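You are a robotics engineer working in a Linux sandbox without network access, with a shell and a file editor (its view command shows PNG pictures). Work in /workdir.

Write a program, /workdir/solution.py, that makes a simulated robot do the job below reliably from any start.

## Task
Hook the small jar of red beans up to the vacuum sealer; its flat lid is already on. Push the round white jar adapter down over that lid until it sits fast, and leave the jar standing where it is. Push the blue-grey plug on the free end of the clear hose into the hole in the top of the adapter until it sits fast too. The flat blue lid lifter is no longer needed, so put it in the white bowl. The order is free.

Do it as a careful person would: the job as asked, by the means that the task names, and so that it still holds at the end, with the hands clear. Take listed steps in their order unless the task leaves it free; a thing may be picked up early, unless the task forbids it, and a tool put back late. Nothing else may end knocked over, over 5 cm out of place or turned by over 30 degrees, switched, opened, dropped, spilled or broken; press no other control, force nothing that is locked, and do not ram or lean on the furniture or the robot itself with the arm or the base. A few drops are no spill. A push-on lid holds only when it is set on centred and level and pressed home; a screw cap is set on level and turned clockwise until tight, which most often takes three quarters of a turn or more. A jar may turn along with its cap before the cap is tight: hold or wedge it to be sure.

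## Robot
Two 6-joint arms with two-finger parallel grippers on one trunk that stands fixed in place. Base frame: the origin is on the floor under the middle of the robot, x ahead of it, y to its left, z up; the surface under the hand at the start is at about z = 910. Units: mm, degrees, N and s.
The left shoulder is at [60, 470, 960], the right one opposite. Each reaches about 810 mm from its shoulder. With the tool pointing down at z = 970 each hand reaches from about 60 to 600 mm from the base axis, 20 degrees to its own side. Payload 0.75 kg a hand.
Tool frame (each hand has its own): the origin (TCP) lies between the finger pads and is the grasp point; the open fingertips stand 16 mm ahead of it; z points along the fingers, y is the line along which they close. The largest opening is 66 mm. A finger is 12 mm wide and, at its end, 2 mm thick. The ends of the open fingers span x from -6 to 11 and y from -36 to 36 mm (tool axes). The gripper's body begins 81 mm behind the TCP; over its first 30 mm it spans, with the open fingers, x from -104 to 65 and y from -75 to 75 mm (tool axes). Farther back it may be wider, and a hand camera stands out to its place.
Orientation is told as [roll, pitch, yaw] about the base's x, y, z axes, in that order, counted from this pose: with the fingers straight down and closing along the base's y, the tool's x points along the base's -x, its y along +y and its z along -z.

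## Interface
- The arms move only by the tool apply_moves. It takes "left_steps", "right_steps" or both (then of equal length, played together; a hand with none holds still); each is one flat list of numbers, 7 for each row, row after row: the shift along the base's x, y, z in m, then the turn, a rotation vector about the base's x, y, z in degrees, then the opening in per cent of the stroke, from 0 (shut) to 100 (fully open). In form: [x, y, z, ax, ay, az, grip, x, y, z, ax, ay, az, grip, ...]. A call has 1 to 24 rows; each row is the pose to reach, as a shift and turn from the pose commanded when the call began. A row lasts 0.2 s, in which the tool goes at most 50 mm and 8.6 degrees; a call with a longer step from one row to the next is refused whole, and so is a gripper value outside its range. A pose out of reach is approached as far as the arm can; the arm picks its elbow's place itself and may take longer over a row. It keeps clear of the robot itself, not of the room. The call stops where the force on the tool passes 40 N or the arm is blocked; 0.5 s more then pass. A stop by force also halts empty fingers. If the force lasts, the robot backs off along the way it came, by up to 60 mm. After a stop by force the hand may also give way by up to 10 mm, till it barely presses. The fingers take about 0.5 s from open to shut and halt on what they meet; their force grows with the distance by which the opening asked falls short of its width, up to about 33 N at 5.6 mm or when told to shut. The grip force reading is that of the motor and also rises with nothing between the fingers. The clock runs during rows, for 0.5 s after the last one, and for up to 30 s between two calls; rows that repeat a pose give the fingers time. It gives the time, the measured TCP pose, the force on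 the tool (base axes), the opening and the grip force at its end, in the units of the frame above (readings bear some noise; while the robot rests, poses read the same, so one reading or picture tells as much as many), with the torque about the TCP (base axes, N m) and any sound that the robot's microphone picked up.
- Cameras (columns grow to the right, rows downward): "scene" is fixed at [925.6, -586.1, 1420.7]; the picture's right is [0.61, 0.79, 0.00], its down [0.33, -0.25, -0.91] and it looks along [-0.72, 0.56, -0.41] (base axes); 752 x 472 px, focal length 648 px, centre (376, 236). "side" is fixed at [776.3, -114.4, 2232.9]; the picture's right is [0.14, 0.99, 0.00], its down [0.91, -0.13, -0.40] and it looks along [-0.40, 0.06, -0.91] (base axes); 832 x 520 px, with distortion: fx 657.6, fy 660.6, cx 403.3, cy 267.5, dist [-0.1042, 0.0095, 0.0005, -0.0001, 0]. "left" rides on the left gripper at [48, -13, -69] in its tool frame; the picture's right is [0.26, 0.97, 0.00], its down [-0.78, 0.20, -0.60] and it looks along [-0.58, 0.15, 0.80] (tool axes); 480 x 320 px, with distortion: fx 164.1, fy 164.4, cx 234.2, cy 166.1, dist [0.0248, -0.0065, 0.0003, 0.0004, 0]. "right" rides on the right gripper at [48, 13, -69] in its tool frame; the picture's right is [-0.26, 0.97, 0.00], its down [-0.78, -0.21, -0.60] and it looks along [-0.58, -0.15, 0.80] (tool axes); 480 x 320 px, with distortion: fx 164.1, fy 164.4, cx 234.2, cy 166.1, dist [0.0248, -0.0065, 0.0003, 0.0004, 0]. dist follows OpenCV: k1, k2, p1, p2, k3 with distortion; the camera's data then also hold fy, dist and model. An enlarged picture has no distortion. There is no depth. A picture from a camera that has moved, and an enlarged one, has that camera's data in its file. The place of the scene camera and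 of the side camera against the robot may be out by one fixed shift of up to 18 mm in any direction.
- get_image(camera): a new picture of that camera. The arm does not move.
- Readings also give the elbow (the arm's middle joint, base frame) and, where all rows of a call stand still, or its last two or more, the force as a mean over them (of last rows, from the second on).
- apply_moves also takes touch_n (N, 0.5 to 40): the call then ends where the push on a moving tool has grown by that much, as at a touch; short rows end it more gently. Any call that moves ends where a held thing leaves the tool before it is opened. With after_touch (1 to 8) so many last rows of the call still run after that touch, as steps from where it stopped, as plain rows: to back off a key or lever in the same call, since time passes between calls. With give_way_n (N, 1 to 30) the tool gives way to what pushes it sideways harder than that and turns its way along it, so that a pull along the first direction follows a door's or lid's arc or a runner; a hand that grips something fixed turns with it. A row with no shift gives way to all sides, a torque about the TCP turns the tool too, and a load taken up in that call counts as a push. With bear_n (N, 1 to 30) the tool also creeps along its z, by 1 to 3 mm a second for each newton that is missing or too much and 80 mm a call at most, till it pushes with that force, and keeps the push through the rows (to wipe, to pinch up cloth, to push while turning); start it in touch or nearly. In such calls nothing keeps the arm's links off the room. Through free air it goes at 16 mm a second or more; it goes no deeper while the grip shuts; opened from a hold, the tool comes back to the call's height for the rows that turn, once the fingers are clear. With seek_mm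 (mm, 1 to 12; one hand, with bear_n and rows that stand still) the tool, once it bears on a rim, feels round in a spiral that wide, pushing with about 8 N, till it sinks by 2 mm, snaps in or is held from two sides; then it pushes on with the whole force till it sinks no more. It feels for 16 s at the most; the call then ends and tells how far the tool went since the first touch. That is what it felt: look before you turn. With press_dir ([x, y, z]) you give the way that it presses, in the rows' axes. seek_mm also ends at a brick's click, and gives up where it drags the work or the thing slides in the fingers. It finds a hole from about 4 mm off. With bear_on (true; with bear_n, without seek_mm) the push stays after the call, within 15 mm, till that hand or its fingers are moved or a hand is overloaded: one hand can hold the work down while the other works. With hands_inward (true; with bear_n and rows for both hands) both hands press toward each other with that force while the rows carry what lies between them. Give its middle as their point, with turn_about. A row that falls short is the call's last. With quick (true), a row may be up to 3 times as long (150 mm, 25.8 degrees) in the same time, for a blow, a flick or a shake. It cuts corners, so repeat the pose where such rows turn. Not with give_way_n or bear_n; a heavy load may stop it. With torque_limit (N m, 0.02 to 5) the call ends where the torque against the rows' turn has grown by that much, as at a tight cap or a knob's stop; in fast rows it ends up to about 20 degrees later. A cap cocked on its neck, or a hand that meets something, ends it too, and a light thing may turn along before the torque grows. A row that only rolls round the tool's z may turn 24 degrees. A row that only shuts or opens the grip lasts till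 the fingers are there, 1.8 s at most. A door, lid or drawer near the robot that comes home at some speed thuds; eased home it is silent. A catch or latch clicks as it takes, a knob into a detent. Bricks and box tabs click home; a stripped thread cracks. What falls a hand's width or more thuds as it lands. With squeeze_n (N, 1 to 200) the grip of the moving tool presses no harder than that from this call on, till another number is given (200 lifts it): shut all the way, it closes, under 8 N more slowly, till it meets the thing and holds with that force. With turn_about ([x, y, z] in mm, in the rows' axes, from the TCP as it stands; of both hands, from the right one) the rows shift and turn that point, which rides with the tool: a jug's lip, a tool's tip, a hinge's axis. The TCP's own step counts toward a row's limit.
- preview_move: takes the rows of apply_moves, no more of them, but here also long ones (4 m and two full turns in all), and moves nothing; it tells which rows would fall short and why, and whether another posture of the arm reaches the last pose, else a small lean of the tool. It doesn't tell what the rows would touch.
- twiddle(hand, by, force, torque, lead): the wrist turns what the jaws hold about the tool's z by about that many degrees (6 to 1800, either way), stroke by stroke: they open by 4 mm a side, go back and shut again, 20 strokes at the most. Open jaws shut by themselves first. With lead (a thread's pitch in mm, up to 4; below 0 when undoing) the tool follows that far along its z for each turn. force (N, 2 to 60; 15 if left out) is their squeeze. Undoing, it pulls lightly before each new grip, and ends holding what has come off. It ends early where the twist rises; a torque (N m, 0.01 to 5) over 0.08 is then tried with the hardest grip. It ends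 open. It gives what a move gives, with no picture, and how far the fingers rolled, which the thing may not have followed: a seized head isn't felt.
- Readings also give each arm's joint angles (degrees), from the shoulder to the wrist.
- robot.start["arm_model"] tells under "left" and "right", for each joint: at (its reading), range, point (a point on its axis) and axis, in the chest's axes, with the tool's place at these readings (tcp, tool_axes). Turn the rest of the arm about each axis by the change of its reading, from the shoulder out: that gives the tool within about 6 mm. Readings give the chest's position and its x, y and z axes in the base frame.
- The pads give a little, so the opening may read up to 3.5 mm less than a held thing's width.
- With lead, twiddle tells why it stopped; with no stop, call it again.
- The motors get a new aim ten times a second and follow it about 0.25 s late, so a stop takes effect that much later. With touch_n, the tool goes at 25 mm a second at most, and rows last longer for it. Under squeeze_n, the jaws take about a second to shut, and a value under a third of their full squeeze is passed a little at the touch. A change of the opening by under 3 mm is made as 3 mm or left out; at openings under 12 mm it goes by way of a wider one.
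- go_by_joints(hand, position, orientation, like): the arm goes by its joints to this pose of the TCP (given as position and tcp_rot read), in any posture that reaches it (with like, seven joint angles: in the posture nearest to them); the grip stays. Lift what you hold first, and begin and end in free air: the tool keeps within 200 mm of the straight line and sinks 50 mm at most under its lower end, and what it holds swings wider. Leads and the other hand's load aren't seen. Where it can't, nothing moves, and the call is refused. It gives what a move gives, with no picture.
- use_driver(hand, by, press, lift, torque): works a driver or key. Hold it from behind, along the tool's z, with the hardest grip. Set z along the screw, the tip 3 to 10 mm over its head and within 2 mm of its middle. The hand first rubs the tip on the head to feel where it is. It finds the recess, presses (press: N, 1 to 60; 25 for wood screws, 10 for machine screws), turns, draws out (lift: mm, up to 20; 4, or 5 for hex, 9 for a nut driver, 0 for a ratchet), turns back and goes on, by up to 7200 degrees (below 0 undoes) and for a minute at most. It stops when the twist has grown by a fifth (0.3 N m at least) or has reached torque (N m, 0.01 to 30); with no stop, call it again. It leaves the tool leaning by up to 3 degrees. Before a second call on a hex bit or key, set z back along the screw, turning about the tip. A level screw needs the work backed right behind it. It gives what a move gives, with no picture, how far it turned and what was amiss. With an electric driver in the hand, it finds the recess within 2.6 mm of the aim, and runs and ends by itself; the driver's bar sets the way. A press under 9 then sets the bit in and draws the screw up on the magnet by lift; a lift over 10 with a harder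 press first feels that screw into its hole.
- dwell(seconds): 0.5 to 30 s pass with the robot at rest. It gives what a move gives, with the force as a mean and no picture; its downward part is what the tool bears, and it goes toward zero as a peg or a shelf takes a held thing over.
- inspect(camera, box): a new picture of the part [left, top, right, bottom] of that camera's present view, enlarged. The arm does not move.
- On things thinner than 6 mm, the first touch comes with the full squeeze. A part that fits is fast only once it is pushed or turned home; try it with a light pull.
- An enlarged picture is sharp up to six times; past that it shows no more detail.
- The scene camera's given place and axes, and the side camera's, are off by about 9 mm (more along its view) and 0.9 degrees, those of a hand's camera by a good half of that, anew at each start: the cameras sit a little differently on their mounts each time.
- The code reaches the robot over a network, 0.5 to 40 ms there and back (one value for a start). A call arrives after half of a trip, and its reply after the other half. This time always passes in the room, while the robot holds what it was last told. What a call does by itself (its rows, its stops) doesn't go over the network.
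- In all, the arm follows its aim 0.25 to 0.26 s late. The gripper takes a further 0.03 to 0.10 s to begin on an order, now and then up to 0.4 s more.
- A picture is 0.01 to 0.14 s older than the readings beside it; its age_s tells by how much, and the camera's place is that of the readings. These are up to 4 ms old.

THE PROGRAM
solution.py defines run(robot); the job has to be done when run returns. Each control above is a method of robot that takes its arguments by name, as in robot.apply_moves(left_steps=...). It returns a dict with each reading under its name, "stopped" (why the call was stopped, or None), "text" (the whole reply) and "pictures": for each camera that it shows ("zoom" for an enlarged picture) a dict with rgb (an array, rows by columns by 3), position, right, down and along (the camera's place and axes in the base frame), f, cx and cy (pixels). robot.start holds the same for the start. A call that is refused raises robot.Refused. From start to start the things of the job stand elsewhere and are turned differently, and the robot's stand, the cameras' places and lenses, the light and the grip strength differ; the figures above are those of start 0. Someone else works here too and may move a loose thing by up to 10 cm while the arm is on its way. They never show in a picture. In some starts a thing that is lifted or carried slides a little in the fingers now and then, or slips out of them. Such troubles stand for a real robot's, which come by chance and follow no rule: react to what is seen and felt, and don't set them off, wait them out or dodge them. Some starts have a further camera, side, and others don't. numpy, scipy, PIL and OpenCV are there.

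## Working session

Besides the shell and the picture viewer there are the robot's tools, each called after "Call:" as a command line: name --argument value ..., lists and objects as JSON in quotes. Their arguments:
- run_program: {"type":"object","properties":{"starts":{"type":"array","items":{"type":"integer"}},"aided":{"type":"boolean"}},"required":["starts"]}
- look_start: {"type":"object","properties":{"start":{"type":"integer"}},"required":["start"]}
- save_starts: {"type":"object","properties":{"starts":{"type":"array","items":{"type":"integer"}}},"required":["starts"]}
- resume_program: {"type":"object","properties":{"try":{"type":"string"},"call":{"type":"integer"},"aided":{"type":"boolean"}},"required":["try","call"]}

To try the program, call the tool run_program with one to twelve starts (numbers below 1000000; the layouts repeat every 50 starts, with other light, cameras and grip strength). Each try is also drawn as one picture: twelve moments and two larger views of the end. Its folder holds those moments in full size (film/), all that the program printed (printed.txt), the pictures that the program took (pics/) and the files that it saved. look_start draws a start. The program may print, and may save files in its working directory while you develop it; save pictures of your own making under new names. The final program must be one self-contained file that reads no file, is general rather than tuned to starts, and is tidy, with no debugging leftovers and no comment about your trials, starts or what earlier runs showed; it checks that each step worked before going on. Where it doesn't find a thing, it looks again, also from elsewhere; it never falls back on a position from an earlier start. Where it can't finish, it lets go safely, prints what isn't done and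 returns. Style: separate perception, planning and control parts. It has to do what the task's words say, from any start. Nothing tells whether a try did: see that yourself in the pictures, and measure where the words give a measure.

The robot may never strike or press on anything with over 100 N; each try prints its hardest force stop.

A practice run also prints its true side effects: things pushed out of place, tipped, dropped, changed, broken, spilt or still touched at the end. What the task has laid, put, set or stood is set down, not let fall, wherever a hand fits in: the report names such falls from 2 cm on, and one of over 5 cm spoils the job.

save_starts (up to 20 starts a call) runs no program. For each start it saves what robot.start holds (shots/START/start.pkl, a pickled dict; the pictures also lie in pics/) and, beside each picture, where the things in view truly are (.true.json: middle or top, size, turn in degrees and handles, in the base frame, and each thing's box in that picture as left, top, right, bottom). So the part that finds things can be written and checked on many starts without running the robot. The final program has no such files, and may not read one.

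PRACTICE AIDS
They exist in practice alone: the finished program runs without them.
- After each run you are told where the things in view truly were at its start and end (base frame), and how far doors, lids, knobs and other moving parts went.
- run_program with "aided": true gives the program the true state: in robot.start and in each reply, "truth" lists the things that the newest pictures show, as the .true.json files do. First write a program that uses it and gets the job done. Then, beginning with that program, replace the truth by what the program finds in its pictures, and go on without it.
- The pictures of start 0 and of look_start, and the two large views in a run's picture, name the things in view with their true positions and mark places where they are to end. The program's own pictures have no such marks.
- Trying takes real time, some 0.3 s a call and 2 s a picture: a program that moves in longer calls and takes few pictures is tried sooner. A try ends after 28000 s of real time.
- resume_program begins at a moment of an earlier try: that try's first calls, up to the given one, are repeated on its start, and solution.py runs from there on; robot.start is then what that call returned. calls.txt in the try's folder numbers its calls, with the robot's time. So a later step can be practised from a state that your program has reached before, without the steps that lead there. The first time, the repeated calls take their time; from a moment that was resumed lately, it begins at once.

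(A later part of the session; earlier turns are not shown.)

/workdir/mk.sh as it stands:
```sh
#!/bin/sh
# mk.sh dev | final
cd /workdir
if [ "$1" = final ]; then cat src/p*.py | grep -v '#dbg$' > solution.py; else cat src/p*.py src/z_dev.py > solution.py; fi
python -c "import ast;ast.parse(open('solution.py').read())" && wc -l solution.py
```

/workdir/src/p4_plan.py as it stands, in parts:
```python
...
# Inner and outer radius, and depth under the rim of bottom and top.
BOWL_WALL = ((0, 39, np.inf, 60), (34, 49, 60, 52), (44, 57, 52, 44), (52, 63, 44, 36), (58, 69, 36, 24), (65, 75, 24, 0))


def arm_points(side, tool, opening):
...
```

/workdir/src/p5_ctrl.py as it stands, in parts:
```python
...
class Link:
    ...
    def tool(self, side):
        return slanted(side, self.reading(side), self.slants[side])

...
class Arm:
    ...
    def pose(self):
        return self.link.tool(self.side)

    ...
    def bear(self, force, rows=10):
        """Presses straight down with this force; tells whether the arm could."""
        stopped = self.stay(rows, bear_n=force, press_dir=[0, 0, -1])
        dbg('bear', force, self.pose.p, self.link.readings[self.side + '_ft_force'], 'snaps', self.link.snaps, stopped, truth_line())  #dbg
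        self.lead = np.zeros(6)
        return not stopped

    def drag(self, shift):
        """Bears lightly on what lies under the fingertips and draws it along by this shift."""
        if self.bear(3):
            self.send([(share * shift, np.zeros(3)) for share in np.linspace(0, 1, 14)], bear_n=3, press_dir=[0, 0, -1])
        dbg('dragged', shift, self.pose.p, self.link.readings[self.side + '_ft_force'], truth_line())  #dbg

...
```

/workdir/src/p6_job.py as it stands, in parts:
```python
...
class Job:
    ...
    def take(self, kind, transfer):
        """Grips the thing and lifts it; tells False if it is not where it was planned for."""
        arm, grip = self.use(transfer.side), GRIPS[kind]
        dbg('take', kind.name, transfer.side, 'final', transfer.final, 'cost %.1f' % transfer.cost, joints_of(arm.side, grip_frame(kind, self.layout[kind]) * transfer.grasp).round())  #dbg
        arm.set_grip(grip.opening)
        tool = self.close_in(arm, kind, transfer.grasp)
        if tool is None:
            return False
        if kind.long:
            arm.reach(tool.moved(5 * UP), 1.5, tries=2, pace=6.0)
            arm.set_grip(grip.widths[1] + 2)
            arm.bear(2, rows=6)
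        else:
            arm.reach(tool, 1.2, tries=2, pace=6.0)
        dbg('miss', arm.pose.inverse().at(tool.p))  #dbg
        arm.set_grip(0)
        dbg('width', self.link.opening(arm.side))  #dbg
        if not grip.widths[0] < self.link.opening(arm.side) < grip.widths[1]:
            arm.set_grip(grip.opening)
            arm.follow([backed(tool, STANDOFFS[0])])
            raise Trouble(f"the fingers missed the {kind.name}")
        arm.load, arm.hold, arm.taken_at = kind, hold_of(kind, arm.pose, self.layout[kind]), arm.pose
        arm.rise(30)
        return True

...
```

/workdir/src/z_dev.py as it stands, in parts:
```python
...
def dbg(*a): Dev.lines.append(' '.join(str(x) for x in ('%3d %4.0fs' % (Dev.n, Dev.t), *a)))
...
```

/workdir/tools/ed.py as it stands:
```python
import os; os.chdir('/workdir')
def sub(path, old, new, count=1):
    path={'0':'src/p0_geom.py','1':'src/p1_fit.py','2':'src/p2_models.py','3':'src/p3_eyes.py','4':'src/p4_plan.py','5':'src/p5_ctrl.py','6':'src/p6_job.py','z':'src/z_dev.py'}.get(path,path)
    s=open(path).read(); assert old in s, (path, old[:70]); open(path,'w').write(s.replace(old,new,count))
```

```bash
cd /workdir && cat > tools/g1.py <<'EOF'
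import glob, re, pickle, sys, numpy as np
np.set_printoptions(precision=1, suppress=True, linewidth=200)
rows=[]
for d in sorted(glob.glob('runs/0*')):
    if int(d[5:8]) < int(sys.argv[1]): continue
    try: lines=open(d+'/dbg.txt').read().split('\n')
    except: continue
    L=None
    for i,l in enumerate(lines):
        w=l.split()
        if len(w)>3 and w[2]=='take': kind=w[3]; side='left' if ' left ' in l else 'right'
        if len(w)>3 and w[2]=='miss' and kind!='adapter':
            m=[float(x) for x in re.findall(r'-?\d+\.\d*',l.split('miss')[1])]
            n=int(w[0]); L=L or {e['n']:e for e in pickle.load(open(d+'/log.pkl','rb'))}
            a,b=L[n-1]['st'],L[n]['st']
            rest=[]
            for k in lines[i+1:]:
                if ' take ' in k: break
                rest.append(k)
            out='SLIP' if any('left the tool' in k or 'slipped' in k for k in rest) else 'MISS' if any('fingers missed' in k for k in rest) else ''
            rows.append((kind,m[2],b[side+'_position'][2]-a[side+'_position'][2],a[side+'_ft_force'][2],b[side+'_ft_force'][2],out,d[5:]))
for kind in ('lid','plug'):
    r=[x for x in rows if x[0]==kind]; v=np.array([x[1:5] for x in r])
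    print(kind,len(r),'percentiles 5 25 50 75 95 of miss z, dz in bear, Fz before, Fz after'); print(np.percentile(v,[5,25,50,75,95],axis=0).T)
    for x in sorted(r,key=lambda x:-x[1]):
        if x[5] or x[1]>3.3: print('   ',np.array(x[1:5]),x[5],x[6])
EOF
python tools/g1.py 23
```

```text
lid 73 percentiles 5 25 50 75 95 of miss z, dz in bear, Fz before, Fz after
[[-1.4 -0.3  0.5  1.2  3.3]
 [-5.3 -3.8 -3.  -1.5 -0.1]
 [-6.5 -2.6  0.3  3.8  6.2]
 [ 2.9  7.2  9.9 12.2 15.1]]
    [ 5.5  0.   8.  11.7]  028_start126
    [ 4.5 -0.2 -6.1  3.1] SLIP 045_start526
    [ 4.  -1.3 -2.6  3.2]  036_start176
    [ 3.7  0.  -7.9  0.4]  045_start520
    [ 2.2 -0.6 -2.9 11.3] SLIP 026_start64
    [ 1.3 -1.3  2.9  8.5] SLIP 040_start419
    [ 1.  -2.4  1.4 15.7] SLIP 044_start403
    [-0.4 -2.1 -1.8 12.3] SLIP 043_start419
    [-0.8 -5.4 -4.8 12.3] SLIP 040_start415
    [-0.8 -7.4  5.5 14.4] SLIP 043_start419
    [-1.8 -6.  -2.4  7.2] SLIP 044_start403
plug 89 percentiles 5 25 50 75 95 of miss z, dz in bear, Fz before, Fz after
[[-1.1 -0.2  0.7  1.7  4.3]
 [-5.1 -3.7 -2.8 -1.6 -0.1]
 [-6.3 -2.   0.6  3.8  6.2]
 [ 1.9  4.9  6.7 10.2 13.9]]
    [ 8.8  0.3 19.3  7.6]  024_start2
    [ 5.8 -0.9 -4.8  2.4]  045_start532
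    [ 5.2 -0.9 -4.   3.9]  026_start56
    [ 5.2 -2.2 -1.4  5.9]  040_start422
    [ 4.4 -0.2 -7.2  1.7]  036_start145
    [ 4.1 -0.1 -4.   1.3]  024_start34
    [ 4.1 -0.3 -4.4  3.2]  026_start71
    [ 4.  -1.5 -6.5  2.3]  026_start64
    [ 3.4 -3.4 -1.4  2.9]  023_start11
    [ 3.4  0.  -7.6  2.3]  026_start65
    [ 3.4 -2.2 -3.8  5. ] MISS 045_start543
    [ 1.8 -1.2  0.2  4.5] SLIP 036_start143
    [ 1.7 -3.3  0.6  6.2] SLIP 036_start143
    [ 1.3 -2.2 -2.   0.8] SLIP 036_start143
    [ 0.2 -3.4  4.8 11.1] SLIP 036_start143
```

```bash
cd /workdir && grep -B1 'miss \[' runs/045_start532/dbg.txt | cut -c1-120; grep -B1 'miss \[' runs/045_start543/dbg.txt | cut -c1-120; cat > solution.py <<'EOF'
def run(robot):
    s = robot.start
    side = 'left' if s['left_position'][2] < s['right_position'][2] else 'right'
    g = s[side + '_opening'] / 66 * 100
    print(side, s[side + '_position'], s[side + '_ft_force'])
    for force, rows in ((3, 12), (3, 12), (5, 12)):
        r = robot.apply_moves(**{side + '_steps': [0, 0, 0, 0, 0, 0, g] * rows}, bear_n=force, press_dir=[0, 0, -1])
        print(force, r[side + '_position'], r[side + '_ft_force'], r['stopped'])
EOF
```

```text
 46   92s bear 2 [292.   13.  927.3] [5.8, 10.0, 15.0] snaps 0 None ja[307 182 971] t0 ad[492 -58 936] t0 pl[442 289 916
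 46   92s miss [2.1 1.9 0.4]
--
 79  136s standoff 16 adapter [486.5 -62.6 934.1] err [-5.5 -4.6 -1.9] tilt 1.0 sup 0.84 seen 0.82
 81  138s miss [-1.6  1.3 -3.1]
--
150  238s bear 2 [447.  277.  932.3] [10.7, -6.1, 2.4] snaps 1 None pl[444 290 916] t90
150  238s miss [-1.2  4.5  5.8]
 97  233s bear 2 [343.7 112.6 934.6] [6.2, 24.6, 8.3] snaps 0 None ja[371 316 971] t0 ad[490 155 936] t0 pl[442 339 916]
 97  233s miss [ 0.3 -1.7  0.6]
--
128  276s standoff 16 adapter [491.6 159.9 943.7] err [1.6 4.9 7.7] tilt 1.2 sup 0.79 seen 1.00
130  278s miss [-0.3  1.4 -4.9]
--
197  376s bear 2 [456.  346.  947.9] [13.1, 2.0, 0.4] snaps 1 None 
197  376s miss [2.1 1.3 2.3]
--
226  422s bear 2 [494.  331.9 935.6] [19.6, -4.5, 5.0] snaps 1 None pl[490 343 917] t90
226  422s miss [-0.9  0.6  3.4]
--
256  472s bear 2 [499.9 345.8 937.9] [1.3, 0.2, 5.3] snaps 1 None pl[490 343 916] t90
256  472s miss [-1.2  1.3  1.5]
--
288  518s bear 2 [512.6 330.8 929.6] [3.8, -1.6, 6.2] snaps 1 None pl[514 338 916] t90
288  518s miss [1.9 1.5 0.3]
```

Call:
resume_program --try "045_start526" --call 76 --aided true

```text
start 526: the program ran to its end; ended at 173 s after 3 calls; force stops 0; side effects: none; picture: runs/046_start526/film.png
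truly, at the start (base frame, mm): sealed bean jar middle [400.0, 4.0, 971.0], turned -106.0 degrees; jar sealer adapter middle [484.0, -134.0, 936.0], turned 178.0 degrees; lid lifter middle [308.0, -4.0, 919.0], turned -89.0 degrees; used dish top [307.0, -356.0, 918.0], turned -24.0 degrees; sealed bean jar lid middle [400.0, 4.0, 1032.0], turned -176.0 degrees; used dish middle [307.0, -356.0, 944.0], turned -24.0 degrees; grey hose plug middle [442.0, 239.0, 916.0], turned -78.0 degrees; clear hose middle [609.0, 190.0, 956.0]
truly, at the end (base frame, mm): sealed bean jar middle [400.0, 4.0, 971.0], turned -106.0 degrees; jar sealer adapter middle [484.0, -134.0, 936.0], turned 178.0 degrees; lid lifter middle [327.0, -137.0, 919.0], turned -45.0 degrees; used dish top [307.0, -356.0, 918.0], turned -24.0 degrees; sealed bean jar lid middle [400.0, 4.0, 1032.0], turned -176.0 degrees; used dish middle [307.0, -356.0, 944.0], turned -24.0 degrees; grey hose plug middle [442.0, 239.0, 916.0], turned -78.0 degrees; sealer lock lever middle [722.0, -183.0, 952.0], turned to 0.0 degrees (shut 0.0, open 75.0); spare jar lid middle [545.0, -485.0, 912.0], turned -50.0 degrees; clear hose middle [609.0, 190.0, 956.0]; right middle cupboard door middle [259.0, -45.0, 511.0], turned to 0.0 degrees (shut 0.0, open 108.0); sealer lid middle [720.0, 44.0, 963.0], turned to -0.0 degrees (shut 0.0, open 100.0); dehydrator timer dial middle [661.0, 675.0, 1020.0], turned to 0.0 degrees (shut 0.0, open 270.0)
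truly, parts that move: dehydrator timer dial turns from 0 (shut) to 270 (open) degrees: 0 at the start, 0 to 0 on the way, 0 at the end; top right unit drawer slides from 0 (shut) to 475 (open) mm: 0 at the start, 0 to 0 on the way, 0 at the end; sealer lock lever turns from 0 (shut) to 75 (open) degrees: 0 at the start, 0 to 0 on the way, 0 at the end; stop button slides from 0 (shut) to 2 (open) mm: -0 at the start, -0 to -0 on the way, -0 at the end; seal button slides from 0 (shut) to 2 (open) mm: -0 at the start, -0 to -0 on the way, -0 at the end; sealer lid turns from 0 (shut) to 100 (open) degrees: -0 at the start, -0 to -0 on the way, -0 at the end; vacuum button slides from 0 (shut) to 2 (open) mm: -0 at the start, -0 to -0 on the way, -0 at the end; right middle cupboard door turns from 0 (shut) to 108 (open) degrees: 0 at the start, 0 to 0 on the way, 0 at the end
right [335.3, -147.7, 930.7] [6.6, 8.6, 2.5]
3 [335.4, -147.7, 926.1] [5.4, 4.4, 6.8] None
3 [335.4, -147.7, 926.1] [5.5, 4.9, 9.1] None
5 [335.5, -147.7, 926.1] [4.5, 4.6, 10.8] None
```

Call:
resume_program --try "045_start543" --call 226 --aided true

```text
start 543: the program ran to its end; ended at 430 s after 3 calls; force stops 0; side effects: hose grey is still touched; picture: runs/047_start543/film.png
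truly, at the start (base frame, mm): sealed bean jar middle [371.0, 316.0, 971.0], turned 6.0 degrees; jar sealer adapter middle [490.0, 155.0, 936.0], turned -39.0 degrees; lid lifter middle [337.0, 95.0, 919.0], turned 25.0 degrees; used dish top [318.0, -277.0, 918.0], turned 70.0 degrees; sealed bean jar lid middle [371.0, 316.0, 1032.0], turned -63.0 degrees; used dish middle [318.0, -277.0, 944.0], turned 70.0 degrees; grey hose plug middle [442.0, 339.0, 916.0], turned -78.0 degrees; spare jar lid middle [545.0, -385.0, 912.0], turned -50.0 degrees; empty pint jar middle [590.0, -600.0, 971.0], turned -80.0 degrees; bent used jar lid middle [525.0, -678.0, 914.0], turned 110.0 degrees; clear hose middle [609.0, 290.0, 956.0]; top right unit drawer middle [457.0, -455.0, 781.0], slid to 0.0 (shut 0.0, open 475.0)
truly, at the end (base frame, mm): sealed bean jar middle [371.0, 316.0, 971.0], turned 6.0 degrees; jar sealer adapter middle [371.0, 316.0, 1044.0], turned -37.0 degrees; lid lifter middle [317.0, -277.0, 956.0], turned -5.0 degrees; used dish top [318.0, -277.0, 918.0], turned 70.0 degrees; grey hose plug middle [494.0, 343.0, 916.0], turned -104.0 degrees; clear hose middle [620.0, 284.0, 955.0]; sealed bean jar lid middle [371.0, 316.0, 1032.0], turned -63.0 degrees; screw band middle [685.0, 472.0, 919.0], turned -90.0 degrees; flat jar lid middle [685.0, 472.0, 912.0], turned 70.0 degrees; orange hose plug middle [730.0, 284.0, 989.0], turned -90.0 degrees; sealer lid middle [720.0, 144.0, 963.0], turned to -0.0 degrees (shut 0.0, open 100.0); used dish middle [318.0, -277.0, 944.0], turned 70.0 degrees; vacuum sealer middle [757.0, 142.0, 944.0], turned -90.0 degrees; spare jar lid middle [545.0, -385.0, 912.0], turned -50.0 degrees; empty pint jar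 middle [590.0, -600.0, 971.0], turned -80.0 degrees; bent used jar lid middle [525.0, -678.0, 914.0], turned 110.0 degrees
truly, parts that move: top right unit drawer slides from 0 (shut) to 475 (open) mm: 0 at the start, 0 to 0 on the way, 0 at the end; kitchen scale tare button slides from 0 (shut) to 2 (open) mm: -0 at the start, -0 to -0 on the way, -0 at the end; sealer lid turns from 0 (shut) to 100 (open) degrees: -0 at the start, -0 to -0 on the way, -0 at the end; vacuum button slides from 0 (shut) to 2 (open) mm: -0 at the start, -0 to -0 on the way, -0 at the end; sealer lock lever turns from 0 (shut) to 75 (open) degrees: 0 at the start, 0 to 0 on the way, 0 at the end; dial turns from 0 (shut) to 355 (open) degrees: 0 at the start, 0 to 0 on the way, 0 at the end; right middle cupboard door turns from 0 (shut) to 108 (open) degrees: 0 at the start, 0 to 0 on the way, 0 at the end; seal button slides from 0 (shut) to 2 (open) mm: -0 at the start, -0 to -0 on the way, -0 at the end
left [494.1, 331.9, 935.7] [20.2, -5.2, 5.3]
3 [494.8, 331.5, 932.0] [10.5, -2.5, 8.2] None
3 [494.9, 331.5, 931.9] [14.5, -3.3, 11.2] None
5 [494.9, 331.5, 931.9] [12.7, -3.4, 11.3] None
```

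```bash
cd /workdir && python - <<'EOF'
exec(open('/workdir/tools/ed.py').read())
sub('6', '''            arm.bear(2, rows=6)
''', '''            arm.touch_down(tool.p[2])
''')
sub('5', '''    def drag(self, shift):
''', '''    def touch_down(self, height):
        """Sinks till the fingertips bear lightly on the table, which they should meet with the tool at this height."""
        if self.bear(2, rows=6) and self.pose.p[2] > height + 1.2:
            self.bear(3, rows=12)

    def drag(self, shift):
''')
EOF
./mk.sh dev; sed -n 1,30p src/p0_geom.py; grep -h 'lowered' runs/04[05]*/dbg.txt | cut -c1-110 | head -40
```

```text
2095 solution.py
"""Hooks the jar up to the vacuum sealer and puts the lid lifter in the bowl.

Perception fits shape models of the things to the edges in the camera pictures. Planning picks the hand,
the grasp and the route, by way of a handier spot if no grasp serves both ends. Control steers each thing
into its seat by sight and presses it until it snaps. After any trouble the job sets down what it holds,
looks for the things again and goes on from there. Units are mm, degrees and N, in the base frame.
"""
import collections
import itertools

import cv2
import numpy as np
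from scipy.linalg import block_diag
from scipy.spatial.transform import Rotation

UP = np.array([0.0, 0.0, 1.0])
TABLE = 910.0
SHOULDERS = {"left": np.array([60.0, 470.0, 960.0]), "right": np.array([60.0, -470.0, 960.0])}


class Trouble(Exception):
    """A step did not work out; the message tells how."""


# ---------------------------------------------------------------- geometry

def unit(v):
    v = np.asarray(v, float)
    return v / max(np.linalg.norm(v), 1e-12)

123  220s lowered li[ 396 -313  957] t2 bo[ 396 -315  944] t0
 54   92s lowered li[ 325 -285  956] t8 bo[ 327 -285  944] t0
152  233s lowered pl[497 344 916] t90
588 1070s lowered pl[548 304 916] t88
 57   92s lowered li[ 453 -281  957] t1
 61  124s lowered li[ 466 -312  956] t0
168  266s lowered pl[495 241 916] t90
 60  108s lowered li[ 460 -273  957] t10 bo[ 463 -274  944] t0
 86  141s lowered ad[456   2 938] t1
118  220s lowered li[ 372 -139  957] t7
 87  158s lowered li[ 424 -220  957] t9
189  302s lowered pl[546 299 916] t90
 56  106s lowered li[ 305 -262  957] t4 bo[ 304 -262  944] t0
107  198s lowered li[ 456 -135  959] t24 bo[ 463 -125  944] t0
 80  149s lowered li[ 435 -338  956] t0 bo[ 435 -339  944] t0
191  291s lowered pl[519 285 916] t91
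155  262s lowered li[ 306 -167  956] t0 bo[ 306 -168  944] t0
123  184s lowered li[ 409 -233  957] t4 bo[ 409 -236  944] t0
153  228s lowered pl[548 304 916] t90
 54  101s lowered li[ 456 -280  957] t1 bo[ 454 -279  944] t0
 53  110s lowered li[ 391 -365  957] t1 bo[ 391 -363  944] t0
 62  118s lowered li[ 476 -261  962] t5
 57  109s lowered li[ 497 -334  961] t1
 58  105s lowered li[ 349 -188  964] t4 bo[ 352 -190  944] t0
 55  122s lowered li[ 328 -136  920] t6
142  287s lowered ad[327 -94 936] t0 li[ 307 -354  958] t5
 61  109s lowered li[ 374 -240  956] t1 bo[ 374 -239  944] t0
156  204s lowered li[ 415 -219  957] t4 bo[ 415 -220  944] t0
109  248s lowered li[ 317 -277  956] t1
204  384s lowered pl[492 345 916] t90
266  482s lowered pl[515 340 916] t89
 92  212s lowered li[ 441 -294  961] t4
118  243s lowered ad[ 418 -106  936] t0
```

```bash
cd /workdir && python - <<'EOF'
exec(open('/workdir/tools/ed.py').read())
sub('0', '''Perception fits shape models of the things to the edges in the camera pictures. Planning picks the hand,
the grasp and the route, by way of a handier spot if no grasp serves both ends. Control steers each thing
into its seat by sight and presses it until it snaps. After any trouble the job sets down what it holds,
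looks for the things again and goes on from there. Units are mm, degrees and N, in the base frame.
''', '''Perception fits shape models of the things to the edges in the camera pictures. Planning picks the hand,
the grasp and the route, by way of a handier spot if no grasp serves both ends; a hemmed-in lid lifter is
first slid into the open. Control steers each thing into its seat by sight and presses it until it snaps.
After any trouble the job sets down what it holds, looks for the things again and goes on from there.
Units are mm, degrees and N, in the base frame.
''')
sub('4', '''BOWL_WALL = ((0, 39, np.inf, 60), (34, 49, 60, 52), (44, 57, 52, 44), (52, 63, 44, 36), (58, 69, 36, 24), (65, 75, 24, 0))
''', '''BOWL_WALL = ((0, 39, np.inf, 60), (34, 49, 60, 52), (44, 57, 52, 44), (52, 63, 44, 36), (58, 69, 36, 24),
             (65, 75, 24, 0))
''')
EOF
./mk.sh final; python tools/unused.py; awk 'length>120 {print FNR": "$0}' solution.py; grep -n -e dbg -e keep_fit -e truth -e 'open(' solution.py; python -m pyflakes solution.py 2>&1 | head; rm -rf src_after047; cp -r src src_after047; cp solution.py solution_final_048.py
```

```text
1992 solution.py
unused ['_', '__init__', '__missing__', '__mul__', 'run']
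[]
[]
python3.13: No module named pyflakes
```

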